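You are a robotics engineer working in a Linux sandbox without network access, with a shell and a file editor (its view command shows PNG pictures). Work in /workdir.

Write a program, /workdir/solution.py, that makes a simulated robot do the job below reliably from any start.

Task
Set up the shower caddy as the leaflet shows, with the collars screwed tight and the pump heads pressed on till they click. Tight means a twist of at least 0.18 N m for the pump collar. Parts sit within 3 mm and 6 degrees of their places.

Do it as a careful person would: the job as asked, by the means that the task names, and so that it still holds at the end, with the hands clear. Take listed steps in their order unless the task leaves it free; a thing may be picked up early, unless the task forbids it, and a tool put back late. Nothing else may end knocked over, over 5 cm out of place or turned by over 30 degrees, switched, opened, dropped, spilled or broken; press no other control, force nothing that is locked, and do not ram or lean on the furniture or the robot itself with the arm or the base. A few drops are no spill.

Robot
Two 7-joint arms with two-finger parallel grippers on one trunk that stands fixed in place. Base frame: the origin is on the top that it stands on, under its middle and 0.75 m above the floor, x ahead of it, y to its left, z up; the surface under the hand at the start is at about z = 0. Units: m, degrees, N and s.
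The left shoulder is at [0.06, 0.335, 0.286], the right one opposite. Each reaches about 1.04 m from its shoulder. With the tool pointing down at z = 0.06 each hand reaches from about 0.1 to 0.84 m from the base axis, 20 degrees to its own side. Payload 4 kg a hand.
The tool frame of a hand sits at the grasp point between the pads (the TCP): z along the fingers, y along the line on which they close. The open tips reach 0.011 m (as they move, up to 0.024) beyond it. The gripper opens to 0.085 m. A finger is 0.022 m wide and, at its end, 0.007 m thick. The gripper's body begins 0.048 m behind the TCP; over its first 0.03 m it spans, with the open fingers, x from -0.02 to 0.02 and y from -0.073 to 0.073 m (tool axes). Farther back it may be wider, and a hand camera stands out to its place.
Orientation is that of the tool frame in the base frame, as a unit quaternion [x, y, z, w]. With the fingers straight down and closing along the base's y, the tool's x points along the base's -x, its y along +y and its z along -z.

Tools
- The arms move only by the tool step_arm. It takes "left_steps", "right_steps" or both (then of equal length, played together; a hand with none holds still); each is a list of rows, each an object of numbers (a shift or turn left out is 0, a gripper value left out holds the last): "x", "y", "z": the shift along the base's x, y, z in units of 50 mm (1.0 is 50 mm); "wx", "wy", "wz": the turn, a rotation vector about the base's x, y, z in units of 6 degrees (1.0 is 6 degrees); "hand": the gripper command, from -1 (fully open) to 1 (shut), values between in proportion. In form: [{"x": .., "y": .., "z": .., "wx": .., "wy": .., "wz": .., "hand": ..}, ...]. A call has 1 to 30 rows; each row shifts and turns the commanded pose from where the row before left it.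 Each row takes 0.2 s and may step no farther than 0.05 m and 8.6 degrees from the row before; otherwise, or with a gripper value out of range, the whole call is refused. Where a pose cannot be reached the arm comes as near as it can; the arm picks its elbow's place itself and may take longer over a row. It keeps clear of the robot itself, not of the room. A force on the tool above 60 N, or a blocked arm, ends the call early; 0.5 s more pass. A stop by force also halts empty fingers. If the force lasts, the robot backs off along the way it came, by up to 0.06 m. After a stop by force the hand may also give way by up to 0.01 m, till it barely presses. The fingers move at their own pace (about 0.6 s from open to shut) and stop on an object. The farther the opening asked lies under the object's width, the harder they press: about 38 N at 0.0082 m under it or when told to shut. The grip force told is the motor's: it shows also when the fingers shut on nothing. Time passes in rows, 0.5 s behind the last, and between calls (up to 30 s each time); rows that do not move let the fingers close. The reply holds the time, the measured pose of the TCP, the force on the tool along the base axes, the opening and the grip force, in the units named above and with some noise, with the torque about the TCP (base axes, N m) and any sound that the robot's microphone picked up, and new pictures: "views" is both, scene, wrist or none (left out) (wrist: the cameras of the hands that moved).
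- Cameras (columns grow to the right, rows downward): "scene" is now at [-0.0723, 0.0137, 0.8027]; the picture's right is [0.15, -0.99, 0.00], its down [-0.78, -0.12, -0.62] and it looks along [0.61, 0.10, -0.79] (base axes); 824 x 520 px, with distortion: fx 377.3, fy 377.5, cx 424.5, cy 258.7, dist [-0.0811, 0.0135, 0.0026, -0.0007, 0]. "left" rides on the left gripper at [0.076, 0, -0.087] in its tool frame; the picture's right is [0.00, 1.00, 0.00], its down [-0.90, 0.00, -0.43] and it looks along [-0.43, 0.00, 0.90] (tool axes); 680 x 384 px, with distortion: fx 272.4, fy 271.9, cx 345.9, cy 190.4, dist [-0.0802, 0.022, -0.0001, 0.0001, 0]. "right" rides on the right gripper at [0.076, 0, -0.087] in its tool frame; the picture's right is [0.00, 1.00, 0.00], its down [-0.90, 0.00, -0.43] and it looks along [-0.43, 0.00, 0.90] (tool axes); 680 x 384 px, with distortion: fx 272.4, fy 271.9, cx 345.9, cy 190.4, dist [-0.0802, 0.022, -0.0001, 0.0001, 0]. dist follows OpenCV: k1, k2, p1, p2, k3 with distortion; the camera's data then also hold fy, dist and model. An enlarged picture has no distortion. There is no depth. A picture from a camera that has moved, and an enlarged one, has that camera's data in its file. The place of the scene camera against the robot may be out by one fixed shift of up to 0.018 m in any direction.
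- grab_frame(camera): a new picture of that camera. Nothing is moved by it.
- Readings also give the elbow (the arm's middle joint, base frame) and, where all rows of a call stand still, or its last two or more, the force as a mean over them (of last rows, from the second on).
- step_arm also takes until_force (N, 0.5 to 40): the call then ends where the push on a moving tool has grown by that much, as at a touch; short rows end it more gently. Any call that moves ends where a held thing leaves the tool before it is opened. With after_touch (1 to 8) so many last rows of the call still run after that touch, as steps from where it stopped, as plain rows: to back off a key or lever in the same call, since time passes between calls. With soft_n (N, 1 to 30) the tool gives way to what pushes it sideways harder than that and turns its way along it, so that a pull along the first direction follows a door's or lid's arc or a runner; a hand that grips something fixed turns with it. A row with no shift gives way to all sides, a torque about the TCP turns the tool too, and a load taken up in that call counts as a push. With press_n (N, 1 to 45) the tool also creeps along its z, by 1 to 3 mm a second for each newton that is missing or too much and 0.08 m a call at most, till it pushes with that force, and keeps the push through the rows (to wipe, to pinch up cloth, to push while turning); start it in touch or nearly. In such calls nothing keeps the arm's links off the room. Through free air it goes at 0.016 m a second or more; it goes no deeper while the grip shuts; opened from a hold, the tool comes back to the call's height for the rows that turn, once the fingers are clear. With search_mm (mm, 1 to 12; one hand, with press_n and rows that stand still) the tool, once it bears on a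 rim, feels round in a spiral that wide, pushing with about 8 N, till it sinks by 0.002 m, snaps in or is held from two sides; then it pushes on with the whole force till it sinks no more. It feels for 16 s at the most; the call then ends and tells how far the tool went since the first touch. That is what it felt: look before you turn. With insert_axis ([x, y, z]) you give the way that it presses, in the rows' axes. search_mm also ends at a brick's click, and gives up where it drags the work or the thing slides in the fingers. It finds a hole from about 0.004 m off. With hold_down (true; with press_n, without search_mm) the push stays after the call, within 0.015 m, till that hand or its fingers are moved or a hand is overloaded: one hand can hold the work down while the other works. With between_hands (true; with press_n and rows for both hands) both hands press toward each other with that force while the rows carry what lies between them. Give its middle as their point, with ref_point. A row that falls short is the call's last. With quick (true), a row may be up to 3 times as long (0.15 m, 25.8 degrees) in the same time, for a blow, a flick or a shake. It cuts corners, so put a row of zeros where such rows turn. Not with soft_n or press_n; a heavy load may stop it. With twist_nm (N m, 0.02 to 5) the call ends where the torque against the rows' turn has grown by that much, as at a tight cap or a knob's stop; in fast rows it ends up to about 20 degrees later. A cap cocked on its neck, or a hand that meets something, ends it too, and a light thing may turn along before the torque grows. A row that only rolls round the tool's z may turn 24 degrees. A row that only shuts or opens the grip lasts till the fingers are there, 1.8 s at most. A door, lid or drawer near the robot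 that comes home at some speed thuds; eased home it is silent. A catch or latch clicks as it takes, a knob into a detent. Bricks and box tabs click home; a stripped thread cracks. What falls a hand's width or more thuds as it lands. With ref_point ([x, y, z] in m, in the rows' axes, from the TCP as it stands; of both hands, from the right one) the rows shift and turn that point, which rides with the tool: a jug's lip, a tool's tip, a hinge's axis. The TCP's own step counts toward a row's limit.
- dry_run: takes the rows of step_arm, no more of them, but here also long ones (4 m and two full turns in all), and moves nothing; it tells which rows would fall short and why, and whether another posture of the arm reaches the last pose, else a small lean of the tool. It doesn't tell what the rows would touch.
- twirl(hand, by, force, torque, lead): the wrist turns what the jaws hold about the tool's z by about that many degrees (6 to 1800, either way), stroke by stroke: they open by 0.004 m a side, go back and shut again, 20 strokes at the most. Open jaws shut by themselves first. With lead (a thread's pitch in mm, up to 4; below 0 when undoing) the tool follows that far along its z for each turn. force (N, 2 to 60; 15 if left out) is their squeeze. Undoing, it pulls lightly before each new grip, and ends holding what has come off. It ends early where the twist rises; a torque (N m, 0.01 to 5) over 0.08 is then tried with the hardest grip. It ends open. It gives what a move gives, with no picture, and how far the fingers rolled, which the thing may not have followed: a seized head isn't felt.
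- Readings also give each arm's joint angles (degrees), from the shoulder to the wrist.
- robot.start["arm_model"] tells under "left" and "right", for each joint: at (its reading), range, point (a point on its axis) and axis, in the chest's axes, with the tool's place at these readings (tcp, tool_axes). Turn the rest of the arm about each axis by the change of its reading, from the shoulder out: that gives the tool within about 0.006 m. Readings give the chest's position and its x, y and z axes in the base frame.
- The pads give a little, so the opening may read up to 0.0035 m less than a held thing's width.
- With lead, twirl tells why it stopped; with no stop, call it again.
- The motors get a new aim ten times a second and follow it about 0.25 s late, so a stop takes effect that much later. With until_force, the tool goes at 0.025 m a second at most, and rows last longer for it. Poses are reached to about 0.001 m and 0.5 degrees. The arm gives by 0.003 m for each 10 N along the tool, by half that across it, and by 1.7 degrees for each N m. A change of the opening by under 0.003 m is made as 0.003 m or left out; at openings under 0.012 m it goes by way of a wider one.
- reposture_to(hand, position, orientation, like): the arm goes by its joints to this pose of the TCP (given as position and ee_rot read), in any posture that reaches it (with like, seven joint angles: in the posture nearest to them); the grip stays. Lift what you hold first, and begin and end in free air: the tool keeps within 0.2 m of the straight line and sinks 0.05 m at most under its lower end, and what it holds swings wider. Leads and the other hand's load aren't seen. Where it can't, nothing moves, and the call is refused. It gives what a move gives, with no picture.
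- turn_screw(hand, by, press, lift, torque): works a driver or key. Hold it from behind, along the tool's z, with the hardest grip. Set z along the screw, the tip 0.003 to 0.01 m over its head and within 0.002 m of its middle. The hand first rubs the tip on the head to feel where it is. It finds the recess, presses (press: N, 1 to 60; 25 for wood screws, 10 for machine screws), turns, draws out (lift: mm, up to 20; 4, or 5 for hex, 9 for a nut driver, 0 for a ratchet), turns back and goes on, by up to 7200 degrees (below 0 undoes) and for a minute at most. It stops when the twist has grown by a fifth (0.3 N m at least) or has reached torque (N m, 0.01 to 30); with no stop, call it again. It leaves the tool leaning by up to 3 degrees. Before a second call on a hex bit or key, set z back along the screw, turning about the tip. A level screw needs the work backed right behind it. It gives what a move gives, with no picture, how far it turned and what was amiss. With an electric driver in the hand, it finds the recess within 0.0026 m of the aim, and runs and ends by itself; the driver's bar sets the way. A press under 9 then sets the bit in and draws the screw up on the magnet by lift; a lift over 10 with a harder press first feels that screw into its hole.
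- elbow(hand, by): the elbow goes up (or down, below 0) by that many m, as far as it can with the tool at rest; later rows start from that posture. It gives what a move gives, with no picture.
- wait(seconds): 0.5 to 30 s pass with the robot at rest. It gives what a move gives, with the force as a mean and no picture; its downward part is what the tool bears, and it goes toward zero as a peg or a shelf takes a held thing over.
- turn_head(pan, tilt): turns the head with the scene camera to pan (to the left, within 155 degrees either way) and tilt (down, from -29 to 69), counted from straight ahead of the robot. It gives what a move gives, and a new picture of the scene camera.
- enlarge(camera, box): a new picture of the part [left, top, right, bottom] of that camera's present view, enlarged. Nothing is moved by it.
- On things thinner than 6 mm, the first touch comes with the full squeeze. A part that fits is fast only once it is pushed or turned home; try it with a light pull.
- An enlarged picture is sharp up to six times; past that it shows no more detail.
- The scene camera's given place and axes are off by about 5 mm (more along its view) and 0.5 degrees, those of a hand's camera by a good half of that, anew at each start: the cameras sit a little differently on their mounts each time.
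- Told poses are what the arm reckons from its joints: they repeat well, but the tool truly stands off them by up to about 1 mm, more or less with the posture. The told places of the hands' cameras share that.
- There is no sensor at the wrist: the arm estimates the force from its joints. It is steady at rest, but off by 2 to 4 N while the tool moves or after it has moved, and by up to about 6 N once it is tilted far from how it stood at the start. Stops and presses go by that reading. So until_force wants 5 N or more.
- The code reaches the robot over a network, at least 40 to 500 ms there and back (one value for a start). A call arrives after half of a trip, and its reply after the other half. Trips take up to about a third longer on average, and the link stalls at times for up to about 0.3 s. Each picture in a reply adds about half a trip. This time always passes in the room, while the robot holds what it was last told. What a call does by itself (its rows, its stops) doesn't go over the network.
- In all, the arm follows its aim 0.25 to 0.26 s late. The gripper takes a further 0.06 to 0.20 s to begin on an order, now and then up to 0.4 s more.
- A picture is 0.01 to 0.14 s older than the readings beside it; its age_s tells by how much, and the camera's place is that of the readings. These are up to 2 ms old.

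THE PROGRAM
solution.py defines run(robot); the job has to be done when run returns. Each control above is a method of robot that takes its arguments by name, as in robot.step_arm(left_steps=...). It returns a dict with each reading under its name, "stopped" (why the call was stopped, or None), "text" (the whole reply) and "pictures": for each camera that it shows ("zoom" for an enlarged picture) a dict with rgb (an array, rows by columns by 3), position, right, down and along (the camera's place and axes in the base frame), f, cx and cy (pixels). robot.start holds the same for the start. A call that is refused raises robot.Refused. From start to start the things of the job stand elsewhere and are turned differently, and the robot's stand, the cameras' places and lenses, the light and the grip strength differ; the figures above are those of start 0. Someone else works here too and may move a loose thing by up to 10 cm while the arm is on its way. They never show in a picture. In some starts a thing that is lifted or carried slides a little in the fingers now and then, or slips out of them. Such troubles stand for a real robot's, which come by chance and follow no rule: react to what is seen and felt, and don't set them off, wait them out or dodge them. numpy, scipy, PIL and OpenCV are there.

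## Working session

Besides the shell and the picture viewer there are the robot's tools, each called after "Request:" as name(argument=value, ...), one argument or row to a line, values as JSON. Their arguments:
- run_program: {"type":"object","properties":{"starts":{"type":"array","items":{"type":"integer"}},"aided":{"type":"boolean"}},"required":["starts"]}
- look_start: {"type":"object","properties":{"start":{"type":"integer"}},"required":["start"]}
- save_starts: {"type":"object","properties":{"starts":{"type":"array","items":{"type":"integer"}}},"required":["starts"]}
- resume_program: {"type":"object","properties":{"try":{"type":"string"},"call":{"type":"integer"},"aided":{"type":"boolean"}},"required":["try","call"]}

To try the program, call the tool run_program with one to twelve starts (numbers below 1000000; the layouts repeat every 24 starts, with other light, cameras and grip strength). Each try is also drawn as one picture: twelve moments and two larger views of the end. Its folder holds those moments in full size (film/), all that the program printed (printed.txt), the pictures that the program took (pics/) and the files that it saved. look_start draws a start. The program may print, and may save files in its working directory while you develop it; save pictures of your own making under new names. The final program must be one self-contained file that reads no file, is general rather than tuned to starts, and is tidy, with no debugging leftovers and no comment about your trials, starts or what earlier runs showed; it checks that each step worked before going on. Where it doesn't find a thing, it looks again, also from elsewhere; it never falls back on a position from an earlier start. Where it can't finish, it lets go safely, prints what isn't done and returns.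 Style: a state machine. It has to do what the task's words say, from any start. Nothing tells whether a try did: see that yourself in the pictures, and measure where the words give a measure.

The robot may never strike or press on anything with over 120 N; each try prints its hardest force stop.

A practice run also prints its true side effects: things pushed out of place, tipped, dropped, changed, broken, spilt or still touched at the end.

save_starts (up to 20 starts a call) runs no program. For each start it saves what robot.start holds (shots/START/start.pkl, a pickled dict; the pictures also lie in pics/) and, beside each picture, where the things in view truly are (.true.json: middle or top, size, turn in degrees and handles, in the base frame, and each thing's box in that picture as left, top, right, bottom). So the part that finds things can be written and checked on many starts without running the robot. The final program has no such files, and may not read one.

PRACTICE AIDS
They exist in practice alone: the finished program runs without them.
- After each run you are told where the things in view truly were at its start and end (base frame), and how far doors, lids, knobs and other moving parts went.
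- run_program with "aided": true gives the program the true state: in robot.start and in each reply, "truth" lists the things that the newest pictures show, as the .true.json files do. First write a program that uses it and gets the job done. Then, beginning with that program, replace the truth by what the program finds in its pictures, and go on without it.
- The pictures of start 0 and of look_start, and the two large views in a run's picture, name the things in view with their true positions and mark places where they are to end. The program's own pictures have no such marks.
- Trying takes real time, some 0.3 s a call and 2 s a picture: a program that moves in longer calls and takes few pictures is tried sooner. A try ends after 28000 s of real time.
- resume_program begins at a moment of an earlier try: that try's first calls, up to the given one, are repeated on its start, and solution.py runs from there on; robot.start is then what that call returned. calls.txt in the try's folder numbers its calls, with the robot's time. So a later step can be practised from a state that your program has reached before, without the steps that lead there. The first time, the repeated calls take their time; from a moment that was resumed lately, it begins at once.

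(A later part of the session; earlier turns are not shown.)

```bash
cd /workdir && cat src/d_search.py
```

```text
# ------------------------------------------------------------ finding things

BACKGROUND = frozenset(("table", "wood", "floor", "other"))
RANDOM = np.random.default_rng(0)
SURE = 0.42  # the edge support from which a finding is believed
UPSET = 6  # the odds from which a part is believed to be the other way up
UPRIGHT = np.eye(3)[None]
ON_ANY_FACE = np.array([np.eye(3), turn(X, 90), turn(X, -90), turn(Y, 90), turn(Y, -90), turn(X, 180)])


@dataclass(eq=False)
class Thing:
    name: str
    shape: Shape
    rests: np.ndarray = None  # the few ways in which a fixture can stand; a part may lie anyhow
    pose: np.ndarray = None
    sure: bool = False
    last: np.ndarray = None  # its pose when it was lost

    def lose(self):
        self.last, self.pose, self.sure = self.pose, None, False

    @property
    def solids(self):
        return self.shape.solids.moved(self.pose)

    @property
    def middle(self):
        return apply(self.pose, self.shape.middle)


def solids_of(things):
    return sum((thing.solids for thing in things if thing.pose is not None), Solids())


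def thinned(rows, count):
    return rows[RANDOM.permutation(len(rows))[:count]].astype(np.float32)


class Surroundings:
    """The known things as they bear on the search for one more."""

    def __init__(self, shape, others):
        self.doubt = 0.1 if "wood" in shape.colours else 0.5  # how much another part's colour speaks against
        self.solids = solids_of(others)
        self.alike = solids_of(t for t in others if t.shape.colours & shape.colours).grown(2 * MM)
        self.boards = solids_of(t for t in others if "wood" in t.shape.colours)

    def heights(self, points):
        """Height of the table, or of the level thing, under each point."""
        level = self.solids.only(self.solids.poses[:, 2, 2] > 0.999)
        tops = level.poses[:, 2, 3:] + level.halves[:, 2:]
        over = (level.grown(Z).distances(points) < 0) & (tops < points[:, 2] + 0.01)
        return (over * tops).max(0, initial=0)

    def awkwardness(self, hulls):
        """How far each set of hull points floats in the air or sinks into table and boards."""
        points = hulls.reshape(-1, 3)
        gap, sunk = (np.minimum(solids.near(points, 0.01).distances(points).min(0, initial=1), points[:, 2])
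                     .reshape(len(hulls), -1).min(1) for solids in (self.solids, self.boards))
        return np.clip(gap - 2 * MM, 0, 0.02) + np.maximum(-sunk - 1.5 * MM, 0)


class Patch:
    """A square cut of one view round a place, holding what speaks for a shape at two levels of blur."""
    SIZE = 128

    def __init__(self, view, shape, around, middle, radius):
        along, distance = unit(middle - view.eye), norm(middle - view.eye)
        right = unit(np.cross(view.pose[:3, 1], along))
        pose = frame(view.eye, np.c_[right, np.cross(along, right), along])
        self.back, self.focal = inverse(pose), self.SIZE / 2 * distance / radius
        ticks = (np.arange(self.SIZE) + 0.5 - self.SIZE / 2) / self.focal
        rays = np.stack([*np.meshgrid(ticks, ticks), np.ones((self.SIZE,) * 2)], -1)
        points = apply(pose, rays * distance)
        pixels, depths = view.project(points)
        inside = view.contains(pixels) & (depths > 0.5 * distance)
        coarse = points[::2, ::2].reshape(-1, 3)

        def first_hit(solids):
            apart = norm(np.cross(solids.poses[:, :3, 3] - view.eye, along)) - norm(solids.halves)
            hits = solids.only(apart < 2 * radius).entries(view.eye, coarse).min(0, initial=9)
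            return np.kron(hits.reshape(self.SIZE // 2, -1), np.ones((2, 2))) * distance

        def cut(image):
            width = 2 * int(view.focal[0] / self.focal / 2 + 0.3) + 1
            return sample(cv2.blur(image, (width, width)) if width > 1 else image, pixels).astype(np.float32)

        depth = np.where(inside, first_hit(around.solids + view.robot) + 4 * MM, 0)
        depth[[0, -1]] = depth[:, [0, -1]] = 0
        colour = cut(view.chance(shape.colours))
        ground = cut(view.chance(BACKGROUND - shape.colours))
        region = colour - ground - around.doubt * (1 - colour - ground)
        explained = first_hit(around.alike) < 8 * distance
        region = np.minimum(region, np.where(explained, -0.1, 1))
        layers = np.dstack([np.log(cut(view.rgb) + 25), 0.4 * colour])
        layers = cv2.GaussianBlur(layers, (0, 0), 0.6)
        gx, gy = (cv2.Sobel(layers, -1, *order) / 8 for order in ((1, 0), (0, 1)))
        grain = np.dstack([(gx * gx - gy * gy).sum(2), (2 * gx * gy).sum(2)])
        grain *= (np.where(explained, 0.3, 1) / (norm(grain) + 0.06 ** 2)).astype(np.float32)[..., None]
        self.depth = depth.astype(np.float32).ravel()
        self.regions = [cv2.GaussianBlur(region, (0, 0), s).astype(np.float32).ravel() for s in (2.5, 0.8)]
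        self.grains = [(cv2.GaussianBlur(grain, (0, 0), s) * gain).reshape(-1, 2).T.copy()
                       for s, gain in ((3, 1.5), (1, 1))]
        self.share = (depth > distance - radius)[32:96, 32:96].mean()

    def look_up(self, x, y, z):
        """Index of each point's pixel and whether the point shows there."""
        scale = np.float32(self.focal) / np.maximum(z, 0.01)
        column, row = (np.clip(c * scale + self.SIZE / 2, 0, self.SIZE - 1).astype(np.int32) for c in (x, y))
        index = row * self.SIZE + column
        return index, z < self.depth[index]

    def tally(self, poses, skin, edges, level):
        """For each pose: colour evidence, area in view, edge evidence and edges in view."""
        local = (self.back @ poses).astype(np.float32)
        rows, origin = np.moveaxis(local[:, :3, :3], 1, 0), local[:, :3, 3].T[..., None]
        eye = inverse(local)[:, :3, 3].astype(np.float32)

        def lean(points, normals):
            return eye @ normals.T - (points * normals).sum(1)

        x, y, z = rows @ skin[:, :3].T + origin
        index, shows = self.look_up(x, y, z)
        area = np.maximum(lean(skin[:, :3], skin[:, 3:6]), 0) / np.sqrt(x * x + y * y + z * z) * skin[:, 6]
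        area *= shows / np.maximum(area.sum(1, keepdims=True), skin[:, 6].sum() / 4)
        colour = (area * self.regions[level][index]).sum(1)
        barrel = ~edges[:, 6:9].any(1)
        points = edges[:, :3] + 0.75 * edges[:, 12:13] * (edges[:, 6:9] + edges[:, 9:12])
        x, y, z = rows @ points.T + origin
        tx, ty = rows[:2] @ edges[:, 3:6].T
        length = np.sqrt(tx * tx + ty * ty) + 1e-6
        tx, ty, swell = tx / length, ty / length, edges[:, 12] * barrel
        index, shows = self.look_up(x - swell * ty, y + swell * tx, z - 2 * swell)
        seen = shows * length * (barrel | (lean(points, edges[:, 6:9]) > 0) | (lean(points, edges[:, 9:12]) > 0))
        even, odd = self.grains[level]
        edge = (seen * (even[index] * (ty * ty - tx * tx) - odd[index] * 2 * tx * ty)).sum(1)
        whole = 0.55 * len(edges)
        return np.array([colour, area.sum(1), edge / whole, seen.sum(1) / whole])


@dataclass
class Finding:
    pose: np.ndarray
    score: float
    colour: float  # from -1 to 1: how well the colour fits where the thing shows
    edge: float  # from 0 to 1: how well its edges show
    seen: float  # in how many whole views it shows
    support: float = 0.0  # from 0 to 1: how well the edges fit at full resolution

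    @property
    def merit(self):
        return max(self.score, 0.2) * self.support * (1 if self.colour > -0.2 else 0.1)

    @property
    def plausible(self):
        """Whether it is worth a closer look."""
        return self.support > (0.2 if self.colour > 0 else SURE + 0.1) and self.colour > -0.2

    @property
    def fits(self):
        """Whether it bears out a thing that was expected there."""
        return self.support > (0.33 if self.colour > 0.1 else SURE) and self.colour > -0.33


def best_views(views, around, middle, radius, count=4):
    """The few views that show a place largest and least hidden, from different sides."""
    probes = middle + 0.5 * radius * np.vstack([np.eye(3), -np.eye(3)[:2]])
    worth = np.zeros(len(views))
    for i, view in enumerate(views):
        shown = view.contains(view.project(probes)[0])
        if shown.any():
            shown &= ~(around.solids + view.robot).hide(view.eye, probes + 0.7 * radius * unit(view.eye - middle))
            worth[i] = shown.mean() ** 2 * min(view.focal[0] * radius / norm(view.eye - middle), 50)
    sights, chosen = np.array([view.eye for view in views]) - middle, []
    while len(chosen) < count and worth.max() > 0:
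        chosen.append(worth.argmax())
        worth *= np.minimum(0.1 + angle_between(sights, sights[chosen[-1]]) / 30, 1)
        worth[chosen] = 0
    return [views[i] for i in chosen]


class Search:
    """Hill climbing over many guesses of one thing's pose near a place."""
    ROUNDS = ((50, 10, 0.16, 0), (24, 16, 0.1, 0), (14, 24, 0.07, 0), (10, 32, 0.04, 1), (6, 40, 0.025, 1),
              (3, 50, 0.012, 1))  # guesses kept, tries for each, step size, level of sharpness

    def __init__(self, thing, views, around, middle, spread):
        self.thing, self.shape, self.around = thing, thing.shape, around
        self.middle, self.spread = middle, spread
        self.views = best_views(views, around, middle, self.shape.radius)
        patches = (Patch(view, self.shape, around, middle, 1.15 * self.shape.radius + 1.5 * spread)
                   for view in self.views)
        self.patches = [patch for patch in patches if patch.share > 0.1]
        self.skin, self.edges = thinned(self.shape.skin, 150), thinned(self.shape.edges, 260)
        self.hull = self.shape.hull[ConvexHull(self.shape.hull).vertices]

    def tally(self, poses, level):
        return sum((patch.tally(poses, self.skin, self.edges, level) for patch in self.patches),
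                   np.zeros((4, len(poses))))

    def scores(self, poses, level, heed=1.0):
        colour, _, edge, _ = self.tally(poses, level)
        score = (heed * self.shape.trust * colour + 1.5 * edge) / max(len(self.patches), 1) ** 0.5
        if self.thing.rests is None:
            score += 0.12 * poses[:, 2, 2] - self.around.awkwardness(apply(poses, self.hull)) / 0.02
        return score

    def guesses(self, count):
        if self.thing.rests is None:
            rests = ON_ANY_FACE[np.maximum(RANDOM.integers(-4, 6, count), 0)]
            tilts = RANDOM.normal(size=(count, 3)) * RANDOM.choice([0, 0, 0.2, 0.2, 0.5], (count, 1))
            rests = rotation_of(tilts) @ rests
        else:
            rests = self.thing.rests[RANDOM.integers(len(self.thing.rests), size=count)]
        poses = frame(rotation=turn(Z, RANDOM.uniform(0, 360, count)) @ rests)
        middles = self.middle + RANDOM.normal(size=(count, 3)) * self.spread / 2
        poses[:, :3, 3] = middles - spin(poses, self.shape.middle)
        floor = 0
        if self.thing.rests is None:
            floor = self.around.heights(middles) * RANDOM.choice([0, 1, 1], count)
            aloft = self.middle[2] - self.shape.radius > 0.012 or len(self.around.solids.near(self.middle[None], 0.02))
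            lowest = apply(poses, self.hull)[..., 2].min(1)
            floor = np.where(aloft & (RANDOM.random(count) < 0.3), np.maximum(lowest, 0), floor)
            poses[:, 2, 3] += floor - lowest
        else:
            poses[:, 2, 3] -= apply(poses, self.hull)[..., 2].min(1) - self.hull[:, 2].min()
        return poses

    def varied(self, poses, tries, size):
        steps = RANDOM.normal(size=(len(poses), tries, 6)) * size * RANDOM.uniform(0.3, 1.3, (len(poses), tries, 1))
        steps[:, 0] = 0
        steps[..., :3] *= 0.7 * self.shape.radius
        if self.thing.rests is None:
            steps[:, ::2, 2:5] = 0
        else:
            steps[..., 2:5] = 0
        centre = frame(self.shape.middle)
        return nudged((poses @ centre)[:, None], steps) @ inverse(centre)

    def best(self, known=(), heed=1.0):
        """Climb from random and known poses; heed scales the weight of the colour."""
        poses = np.concatenate([self.guesses(1500), np.reshape(known, (-1, 4, 4))])
        scores = self.scores(poses, 0, heed)
        scores[1500:] = np.inf
        body = frame(self.shape.solids.poses[0, :3, 3])
        flips = body @ frame(rotation=turn(np.eye(3), np.full(3, 180))) @ inverse(body)
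        for keep, tries, size, level in self.ROUNDS:
            poses = poses[np.argsort(-scores)[:keep]]
            if keep == 10:
                poses = np.concatenate([poses, poses[0] @ flips[0 if self.thing.rests is None else 2:]])
            tried = self.varied(poses, tries, size)
            scores = self.scores(tried.reshape(-1, 4, 4), level, heed).reshape(-1, tries)
            poses, scores = tried[np.arange(len(tried)), scores.argmax(1)], scores.max(1)
        return self.judge(poses[scores.argmax()])

    def judge(self, pose):
        colour, area, edge, edges = self.tally(pose[None], 1)[:, 0]
        return Finding(pose, self.scores(pose[None], 1)[0], colour / (area + 0.05), edge / (edges + 0.05), area)

    def laid_flat(self, pose):
        """The pose set down on its nearest face, if it is close to that."""
        up = np.round(pose[2, :3])
        if angle_between(up, pose[2, :3]) > 9:
            return None
        body = frame(self.shape.middle)
        flat = nudged(pose @ body, np.r_[0, 0, 0, np.cross(pose[:3, :3] @ up, Z)]) @ inverse(body)
        hull = apply(flat, self.hull)
        drop = hull[:, 2].min() - self.around.heights(hull.mean(0)[None])[0]
        flat = shifted(flat, -drop * Z)
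        return flat if abs(drop) < 5 * MM and self.around.awkwardness(apply(flat, self.hull)[None]) == 0 else None

    def fitted(self, pose, level):
        """Fit the edges at full resolution and judge the outcome; level keeps height and tilt."""
        size, solids = max(self.shape.radius / 0.06, 1), self.around.solids
        doubt = (4 * size, 4 * size, 0.002, 0.001, 0.001, 6) if level else (4 * size, 4 * size, 3 * size, 6, 6, 8)
        reaches = size * np.array([4, 2.5, 1.5, 1.2])
        finding = self.judge(refine(self.shape, pose, self.views, solids, doubt, reaches, axes=np.eye(3)))
        finding.support, _ = edge_support(self.shape, finding.pose, self.views, solids, 0.6 * size)
        return finding

    def polished(self, pose):
        if self.thing.rests is not None:
            return self.fitted(pose, pose[2, 2] > 0.99)
        finding = self.fitted(pose, False)
        if upset_odds(self.shape, finding.pose, self.views, self.around.solids) > UPSET * finding.pose[2, 2]:
            finding = self.fitted(finding.pose @ self.shape.upset, False)
        flat = self.laid_flat(finding.pose)
        flat = flat is not None and self.fitted(flat, True)
        return flat if flat and flat.support > 0.8 * finding.support else finding


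class Table:
    """The outline of the table top, from a picture that shows it whole."""

    def __init__(self, view):
        mask = cv2.morphologyEx((view.chance(["table"]) > 0.6).astype(np.uint8), cv2.MORPH_OPEN, np.ones((7, 7)))
        patches = cv2.findContours(mask, cv2.RETR_EXTERNAL, cv2.CHAIN_APPROX_SIMPLE)[0]
        largest = max(map(cv2.contourArea, patches))
        rays = view.rays(np.vstack([p[:, 0] for p in patches if cv2.contourArea(p) > 0.03 * largest]).astype(float))
        rays = rays[rays[:, 2] < -0.2]
        self.sides = ConvexHull((view.eye - rays * view.eye[2] / rays[:, 2:])[:, :2]).equations

    def inset(self, points):
        """How far each point lies inside the outline."""
        return -(points[..., :2] @ self.sides[:, :2].T + self.sides[:, 2]).max(-1)


def nowhere(points):
    return np.zeros(len(points), bool)


def unchanged(before, after, hiders):
    """A test of points for whether two pictures of one resting camera show them alike."""
    logs = [np.log(cv2.GaussianBlur(view.rgb.astype(np.float32), (0, 0), 1) + 15) for view in (before, after)]
    change = cv2.dilate(np.abs(logs[0] - logs[1]).max(2), np.ones((5, 5)))
    hiders = hiders + before.robot + after.robot

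    def test(points):
        x, y = np.clip(after.project(points)[0], 0, after.size - 1).astype(int).T
        still = change[y, x] < 0.1
        still[still] = ~hiders.hide(after.eye, (points + 0.015 * unit(after.eye - points))[still])
        return still
    return test


def likely_places(thing, views, around, table, count, barred):
    """Places where the views agree on the thing's colour and no known thing explains it."""
    shape = thing.shape
    size = np.sqrt(shape.skin[:, 6].sum() / 4) * MM
    step = np.clip(size / 4, 0.006, 0.02)
    heights = [shape.middle[2]] if thing.rests is not None else np.arange(0.012, 0.03 + shape.radius, 0.018)
    grid = np.stack(np.meshgrid(np.arange(0.05, 1.1, step), np.arange(-0.85, 0.75, step), heights), -1).reshape(-1, 3)
    grid = grid[table.inset(grid) > (-0.04 if thing.rests is None else 0.03)]
    if thing.rests is None:
        tops = np.concatenate([around.heights(some + Z) for some in np.array_split(grid, len(grid) // 4000 + 1)])
        grid = np.vstack([grid, (grid + tops[:, None] * Z)[tops > 0.015]])
    evidence, inside = np.zeros((2, len(views), len(grid)), np.float32)
    for i, view in enumerate(views):
        pixels, depths = view.project(grid)
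        inside[i] = shown = view.contains(pixels)
        if shown.any():
            width = int(np.clip(0.6 * size * view.focal[0] / np.median(depths[shown]), 2, 150))
            x, y = pixels[shown].astype(int).T
            evidence[i, shown] = cv2.blur(view.chance(shape.colours), (width, width))[y, x]
    keep = ((evidence - 0.25) * inside).max(0) > 0
    keep &= evidence.sum(0) > 0.12 * inside.sum(0)
    for some in np.array_split(np.flatnonzero(keep), keep.sum() // 1000 + 1):
        keep[some] = ~barred(grid[some])
    grid, evidence, inside = grid[keep], evidence[:, keep], inside[:, keep] > 0
    votes = np.zeros(len(grid))
    for view, seen, shown in zip(views, evidence, inside):
        for some in np.array_split(np.flatnonzero(shown), shown.sum() // 1000 + 1):
            some = some[np.isinf(around.alike.entries(view.eye, grid[some]).min(0, initial=np.inf))]
            some = some[~(around.solids + view.robot).hide(view.eye, grid[some])]
            votes[some] += seen[some] - 0.2
    places = []
    while len(places) < count and votes.max(initial=0) > 0.1:
        places.append(grid[votes.argmax()])
        votes[norm(grid - places[-1]) < np.clip(0.8 * shape.radius, 0.025, 0.09)] = 0
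    return places


def find(thing, views, others, table, count, barred=nowhere, guesses=()):
    """The best finding of the thing near the guessed poses or anywhere else that is not barred, or None."""
    around, middle = Surroundings(thing.shape, others), thing.shape.middle
    spread = max(0.25 * thing.shape.radius, 0.008)
    searches = (Search(thing, views, around, place, spread)
                for place in likely_places(thing, views, around, table, count, barred))
    rough = sorted(((search.best(), search) for search in searches), key=lambda pair: -pair[0].score)
    findings = [search.polished(finding.pose) for finding, search in rough[:3]
                if finding.score >= rough[0][0].score * 0.6]
    findings += [Search(thing, views, around, apply(pose, middle), spread).polished(pose) for pose in guesses]
    return max((finding for finding in findings if not barred(apply(finding.pose, middle)[None])[0]),
               key=lambda finding: finding.merit, default=None)
```

```bash
cd /workdir && cat dev/offline.py && cat dev/hook.py
```

```text
exec(open('/workdir/dev/replay.py').read().split("if __name__")[0])
class FR:
    Refused=KeyError
    def __init__(s,start): s.start=start
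def job_at(run,n,name=None):
    r=[r for r in run.R if r[0]=='state' and r[1]<=n and name in (None,r[2])][-1]
    job=Job(FR(run.R[0][1])); w=job.world; d=r[7]
    for t,(_,p) in zip(w.fixtures+w.parts,r[3]): t.pose=p
    for t,s,l in zip(w.parts,d['sure'],d.get('last',[None]*19)): t.sure,t.last=s,l
    for st,(i,fast,done) in zip(job.steps,d['steps']):
        st.part=None if i is None else w.parts[i]; st.fast,st.done=fast,done
        if st.part: w.placed.append(st.part)
    for c,(m,t) in zip([job.rig.scene]+[a.camera for a in job.rig.arms],d['mounts']): c.mount[:]=m; c.table=t
    for a,(tool,j,wd),(i,hold,hw) in zip(job.rig.arms,r[4],d['loads']):
        a.tool,a.joints,a.width=tool,j,wd; a.elbow=a.kinematics.elbows(tool); a.load=None if i is None else w.parts[i]; a.hold,a.held_width=hold,hw
    w.tray.shape=tray_shape(); w.unknown=Solids(); w.table=Table.__new__(Table); w.table.sides=r[5]
    job.step=job.steps[r[6]]; job.surveyed=True
    return job


# ---- development logging (not part of the final program)
import pickle as _pickle, time as _time, traceback as _tb
_LOG = open('log.txt', 'w'); _REC = []; _ST = dict(n=0, t=0, truth=None, t0=_time.time())
def _log(*a):
    print(f"[{_ST['n']} {_ST['t']:.0f}s]", *a, file=_LOG, flush=True)
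def _p(p):
    return 'None' if p is None else f"{(p[:3,3]*1000).round(1).tolist()} y{heading(p[:3,0]):.1f} t{angle_between(p[:3,2],Z):.1f}"
def _r(v, k=1): return np.round(v, k).tolist()
class _Spy:
    def __init__(s, robot): s._r = robot; s.start = robot.start; s.Refused = robot.Refused
    def __getattr__(s, name):
        f = getattr(s._r, name)
        def call(**k):
            try: r = f(**k)
            except s._r.Refused as e:
                _log('REFUSED', name, e); raise
            _ST['last'] = r; _ST['n'] += 1; _ST['t'] = r.get('t', _ST['t'])
            for pic in r.get('pictures', {}).values(): pic['n'] = _ST['n']
            if r.get('truth'): _ST['truth'] = r['truth']
            extra = [l for l in r['text'].split('\n') if l and not l.startswith(('t:', 'left_', 'right_', 'chest', 'head pan', 'truth', 'left joints allow', 'right joints allow'))] if name not in ('enlarge', 'grab_frame', 'turn_head') else []
            if r.get('stopped') or extra or name in ('elbow', 'reposture_to'):
                h = k.get('hand') or ('left' if 'left_steps' in k else 'right')
                _log('   ', name, h, {a: b for a, b in k.items() if not a.endswith('steps') and a not in ('hand', 'position', 'orientation', 'like')}, '|'.join(extra).replace('the force on the tool changed by as much as was asked; the commanded pose now lies on the row\'s line, as far along', 'FORCE')[:600], 'F', r.get(h + '_ft_force'), 'w', r.get(h + '_width'))
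            return r
        return call
_view_init = View.__init__
def _vi(s, picture, camera, robot=Solids()):
    _view_init(s, picture, camera, robot); s.n = picture.get('n', 0)
    if s.n: _REC.append(('view', s.n, {k: v for k, v in picture.items() if k != 'rgb'}, robot.poses, robot.halves, robot.rounds, camera.mount, camera.table, id(camera), _ST['truth'], camera.slop))
View.__init__ = _vi
def _wrap(cls, name, after):
    f = getattr(cls, name)
    def g(s, *a, **k):
        t = _time.time(); r = f(s, *a, **k); after(s, r, _time.time() - t, *a, **k); return r
    g.__name__ = name; setattr(cls, name, g)
def _truth(thing, pose=None):
    if not _ST['truth'] or thing.pose is None: return ''
    m = apply(thing.pose if pose is None else pose, thing.shape.middle)
    c = [t for t in _ST['truth'] if thing.name.split()[-1] == t['name'].split()[-1] and norm(np.array(t['centre']) - m) < 0.03]
    return f" TRUE{_r((np.array(c[0]['centre']) - m) * 1000)} t{c[0].get('tilt')} y{c[0].get('yaw')}" if c else ''
def _world(w): return [(t.name, None if t.pose is None else t.pose.copy()) for t in w.fixtures + w.parts]
def _sight(w, f, dt, thing, views, *a, **k):
    if 'quiet' in _ST: return _ST['quiet'].append(f)
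    if thing.name == 'caddy' and a[0][0] == 5 and f.support < _ST['near'] + 0.08: return
    _ST['near'] = f.support
    d = difference(f.pose, thing.pose); sol = solids_of(w.others(thing))
    each = '/'.join('%.2f:%.1f' % edge_support(thing.shape, f.pose, [v], sol) for v in views)
    _log(f'  sight {thing.name} #{[v.n for v in views]} d{_r(d[:3]*1000)} r{_r(np.degrees(d[3:]))} p{f.support:.2f} ({each}) c{f.colour:.2f}{"" if f.fits else " UNFIT"}' + _truth(thing, f.pose))
    for v in views: _REC.append(('sight', v.n, thing.name, thing.pose.copy(), f.pose, [(t.name, t.pose.copy()) for t in w.others(thing)], a, k, [v.n for v in views]))
_wrap(World, 'sight', _sight)
_wrap(World, 'note', lambda w, r, dt, part, f: _log(f'  note {part.name}', f and f'{_p(f.pose)} p{f.support:.2f} c{f.colour:.2f} s{f.score:.2f}' + _truth(part)))
_wrap(World, 'look', lambda w, r, dt, m, *a, **k: _log(f'  look {_r(m,2)} #{w.views and w.views[-1].n} eye {w.views and _r(w.views[-1].eye,2)} {dt:.0f}s'))
def _fix(w, r, dt):
    for t in w.fixtures: _log('  fixture', t.name, _p(t.pose), _truth(t))
    for c in [a.camera for a in w.rig.arms] + [w.rig.scene]: d = difference(c.mount, np.eye(4)); _log('  mount', _r(d[:3] * 1000), _r(np.degrees(d[3:]), 2))
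_wrap(World, 'seek', lambda w, r, dt, part, *a: _log(f'  SOUGHT {part.name} {r} {dt:.0f}s'))
_wrap(World, 'survey_fixtures', _fix); _wrap(World, 'survey_parts', _fix)
_wrap(Arm, 'feel', lambda a, r, dt, *x, **k: _log(f'  feel met={r} tool {_p(a.tool)} part {_p(a.load.pose) if a.load else ""} F{_r(a.force)}'))
_wrap(Arm, 'grip', lambda a, r, dt, o: _log(f'  grip {o} w={a.width}'))
_wrap(Arm, 'push_down', lambda a, r, dt, *x, **k: _log(f'  push {x} {k} tool {_p(a.tool)} part {_p(a.load.pose) if a.load else ""} F{_r(a.force)}'))
_sl = World.fit_load
def _sight_load(w, arm, views, *a):
    _ST['quiet'] = []; before = arm.hold.copy(); part = arm.load; p0 = part.pose.copy(); f = _sl(w, arm, views, *a); q = _ST.pop('quiet')
    lo = q[-1]; dl = difference(inverse(arm.tool) @ lo.pose, before); sol = solids_of(w.others(part))
    each = '/'.join('%.2f:%.1f' % edge_support(part.shape, f.pose, [v], sol) for v in views)
    _log(f'  held {part.name} #{[v.n for v in views]} firm p{q[0].support:.2f} loose p{lo.support:.2f} {_r(dl[:3]*1000)} {_r(np.degrees(dl[3:]))} {"SLID" if f is lo else "firm"} ({each})' + _truth(part, f.pose))
    for v in views: _REC.append(('sight', v.n, part.name, p0, f.pose, [(t.name, t.pose.copy()) for t in w.others(part)], (), dict(tool=arm.tool.copy(), width=arm.width), [v.n for v in views]))
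    return f
World.fit_load = _sight_load
def _mv(p):
    return f'{p.arm.name} cost {p.cost:.1f} lean {angle_between(p.take.grip.tool[:3,2],-Z):.0f} w {p.take.grip.width*1000:.0f} open {p.take.opening}/{p.leave.opening if p.leave else "PICKUP"}' + (' THEN ' + _mv(p.then) if p.then else '')
def _state(name):
    f = getattr(Job, name)
    def g(s):
        w = s.world; _ST['job'] = s
        _REC.append(('state', _ST['n'], name, _world(w), [(a.tool, a.joints, a.width) for a in s.rig.arms], w.table and w.table.sides, _ST.setdefault('all', list(s.steps)).index(s.step),
                     dict(sure=[t.sure for t in w.parts], steps=[(t.part and w.parts.index(t.part), t.fast, t.done) for t in _ST['all']], last=[t.last for t in w.parts], mounts=[(c.mount.copy(), c.table) for c in [s.rig.scene] + [a.camera for a in s.rig.arms]],
                          loads=[(a.load and w.parts.index(a.load), a.hold, a.held_width) for a in s.rig.arms])))
        if name not in ('choose', 'find', 'plan', 'approach', 'grasp', 'carry', 'align', 'lower', 'release', 'check'): _log('STATE', name)
        t = _time.process_time()
        try: r = f(s)
        except (Setback, ValueError) as e:
            _log('SETBACK', s.step.kind.name, 'in', name, ':', e if isinstance(e, Setback) else _tb.format_exc()); _pickle.dump(_REC, open('rec.pkl', 'wb')); raise
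        if name == 'plan' and r in (State.APPROACH, State.CARRY):
            _log(f'== {s.part.name} {_mv(s.move)} from {_p(s.part.pose)} cpu {_time.process_time()-t:.0f}s real {_time.time()-_ST["t0"]:.0f}s')
        return r
    g.__name__ = name; setattr(Job, name, g)
for _n in State:
    if _n is not State.DONE: _state(_n.name.lower())
_run = run
def run(robot):
    _REC.append(('start', {k: v for k, v in robot.start.items()}))
    try: _run(_Spy(robot))
    except BaseException:
        _log(_tb.format_exc()); print(_tb.format_exc()[-400:])
    finally:
        _log('END real', round(_time.time() - _ST['t0']), 'cpu', round(_time.process_time()), 'MB', __import__('resource').getrusage(0).ru_maxrss // 1024)
        _pickle.dump(_REC, open('rec.pkl', 'wb'))
```

```bash
cd /workdir && ls; ls runs | tail -20; grep -h "fixture" runs/023_*/log.txt | head -80
```

```text
__pycache__
build.sh
dev
pics
runs
scratch
shots
solution.py
src
start0
020_start15
020_start17
020_start3
020_start5
020_start7
021_start10
021_start11
021_start14
021_start16
021_start20
021_start6
021_start9
022_start9
023_start24
023_start25
023_start28
023_start29
023_start38
023_start45
023_start47
[40 95s]   fixture caddy [527.2, -35.8, -0.0] y-23.0 t0.0  TRUE[-0.2, -0.2, -1.2] t0 y-23.0
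[40 95s]   fixture rack [217.2, 127.0, -0.0] y41.8 t0.0 
[40 95s]   fixture tray [742.6, -275.9, 0.0] y45.0 t0.0 
[40 95s]   fixture leaflet [352.2, -143.3, 0.0] y37.2 t0.0 
[40 95s]   fixture tub [635.1, -632.3, -0.0] y-134.9 t0.0 
[49 123s]   fixture caddy [527.2, -35.8, -0.0] y-22.9 t0.0  TRUE[-0.2, -0.2, -1.2] t0 y-23.0
[49 123s]   fixture rack [217.3, 127.0, -0.0] y41.8 t0.0 
[49 123s]   fixture tray [742.9, -275.4, 0.0] y44.9 t0.0 
[49 123s]   fixture leaflet [352.2, -143.3, 0.0] y37.2 t0.0 
[49 123s]   fixture tub [635.1, -632.3, -0.0] y-134.9 t0.0 
[40 102s]   fixture caddy [487.0, 6.6, 0.1] y-175.2 t0.0  TRUE[-0.0, 0.4, -1.3] t0 y-175.0
[40 102s]   fixture rack [395.6, 276.1, -0.0] y-0.0 t0.0 
[40 102s]   fixture tray [480.3, -370.8, 0.0] y0.1 t0.0 
[40 102s]   fixture leaflet [292.0, -65.8, 0.0] y-0.5 t0.0 
[40 102s]   fixture tub [146.8, -547.3, 0.0] y-179.1 t0.0 
[50 132s]   fixture caddy [487.0, 6.6, 0.1] y-175.1 t0.0  TRUE[-0.0, 0.4, -1.4] t0 y-175.0
[50 132s]   fixture rack [395.6, 276.0, -0.0] y-0.0 t0.0 
[50 132s]   fixture tray [481.0, -370.9, 0.0] y0.0 t0.0 
[50 132s]   fixture leaflet [292.0, -65.8, 0.0] y-0.5 t0.0 
[50 132s]   fixture tub [146.8, -547.3, 0.0] y-179.1 t0.0 
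[40 102s]   fixture caddy [524.3, -97.9, -0.1] y97.6 t0.0  TRUE[-0.3, -0.2, -1.2] t0 y98.0
[40 102s]   fixture rack [414.3, 226.8, -0.0] y-2.1 t0.0 
[40 102s]   fixture tray [480.7, -420.0, -0.0] y0.2 t0.0 
[40 102s]   fixture leaflet [300.2, -18.0, 0.0] y12.1 t0.0 
[40 102s]   fixture tub [501.6, -509.6, -0.0] y-88.4 t0.0 
[50 132s]   fixture caddy [524.3, -97.9, -0.2] y97.6 t0.0  TRUE[-0.3, -0.1, -1.1] t0 y98.0
[50 132s]   fixture rack [414.3, 226.7, -0.0] y-2.1 t0.0 
[50 132s]   fixture tray [481.2, -420.0, -0.0] y0.1 t0.0 
[50 132s]   fixture leaflet [300.2, -18.0, 0.0] y12.1 t0.0 
[50 132s]   fixture tub [501.6, -509.6, -0.0] y-88.4 t0.0 
[38 95s]   fixture caddy [576.3, -14.3, 0.1] y-39.4 t0.0  TRUE[0.7, 0.3, -1.3] t0 y-39.0
[38 95s]   fixture rack [240.5, 138.1, 0.1] y44.0 t0.0 
[38 95s]   fixture tray [294.8, 190.8, -0.1] y44.0 t0.0 
[38 95s]   fixture leaflet [384.5, -173.0, 0.0] y43.3 t0.0 
[38 95s]   fixture tub [634.6, -633.7, -0.0] y-135.1 t0.0 
[47 121s]   fixture caddy [576.5, -14.2, 0.1] y-39.3 t0.0  TRUE[0.5, 0.2, -1.4] t0 y-39.0
[47 121s]   fixture rack [240.6, 138.1, 0.1] y44.0 t0.0 
[47 121s]   fixture tray [294.9, 190.8, -0.1] y44.1 t0.0 
[47 121s]   fixture leaflet [384.5, -173.0, 0.0] y43.3 t0.0 
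[47 121s]   fixture tub [634.6, -633.7, -0.0] y-135.1 t0.0 
[39 96s]   fixture caddy [518.9, -41.1, -0.1] y-73.0 t0.0  TRUE[0.1, 0.1, -1.2] t0 y-73.0
[39 96s]   fixture rack [241.6, 126.3, -0.0] y45.2 t0.0 
[39 96s]   fixture tray [742.2, -276.2, -0.0] y44.9 t0.0 
[39 96s]   fixture leaflet [406.8, -200.8, 0.0] y48.1 t0.0 
[39 96s]   fixture tub [637.0, -632.8, -0.0] y45.1 t0.0 
[48 124s]   fixture caddy [518.9, -41.1, -0.1] y-73.0 t0.0  TRUE[0.1, 0.1, -1.1] t0 y-73.0
[48 124s]   fixture rack [241.6, 126.3, -0.0] y45.2 t0.0 
[48 124s]   fixture tray [742.5, -275.8, -0.0] y44.9 t0.0 
[48 124s]   fixture leaflet [406.8, -200.8, 0.0] y48.1 t0.0 
[48 124s]   fixture tub [637.0, -632.8, -0.0] y45.1 t0.0 
[41 102s]   fixture caddy [489.1, -70.0, -0.1] y132.3 t0.0  TRUE[-0.1, 0.0, -1.1] t0 y132.0
[41 102s]   fixture rack [228.4, 114.7, -0.0] y45.5 t0.0 
[41 102s]   fixture tray [735.9, -277.3, -0.0] y46.4 t0.0 
[41 102s]   fixture leaflet [464.9, -223.8, 0.0] y42.3 t0.0 
[41 102s]   fixture tub [635.7, -633.8, -0.0] y44.6 t0.0 
[50 130s]   fixture caddy [489.1, -70.1, -0.2] y132.4 t0.0  TRUE[-0.1, 0.1, -1.1] t0 y132.0
[50 130s]   fixture rack [228.4, 114.7, -0.1] y45.5 t0.0 
[50 130s]   fixture tray [736.1, -277.1, -0.0] y46.4 t0.0 
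[50 130s]   fixture leaflet [464.9, -223.8, 0.0] y42.3 t0.0 
[50 130s]   fixture tub [635.7, -633.8, -0.0] y44.6 t0.0 
[40 95s]   fixture caddy [465.7, -49.5, 0.0] y135.3 t0.0  TRUE[0.3, -0.5, -1.3] t0 y135.0
[40 95s]   fixture rack [411.5, 269.2, 0.0] y-1.7 t0.0 
[40 95s]   fixture tray [514.6, -376.9, 0.0] y0.2 t0.0 
[40 95s]   fixture leaflet [285.0, -51.7, 0.0] y2.3 t0.0 
[40 95s]   fixture tub [515.6, -481.8, -0.0] y87.1 t0.0 
[49 121s]   fixture caddy [465.7, -49.5, -0.0] y135.3 t0.0  TRUE[0.3, -0.5, -1.2] t0 y135.0
[49 121s]   fixture rack [411.5, 269.2, 0.1] y-1.7 t0.0 
[49 121s]   fixture tray [515.1, -377.2, 0.0] y0.2 t0.0 
[49 121s]   fixture leaflet [285.0, -51.7, 0.0] y2.3 t0.0 
[49 121s]   fixture tub [515.6, -481.8, -0.0] y87.1 t0.0 
```

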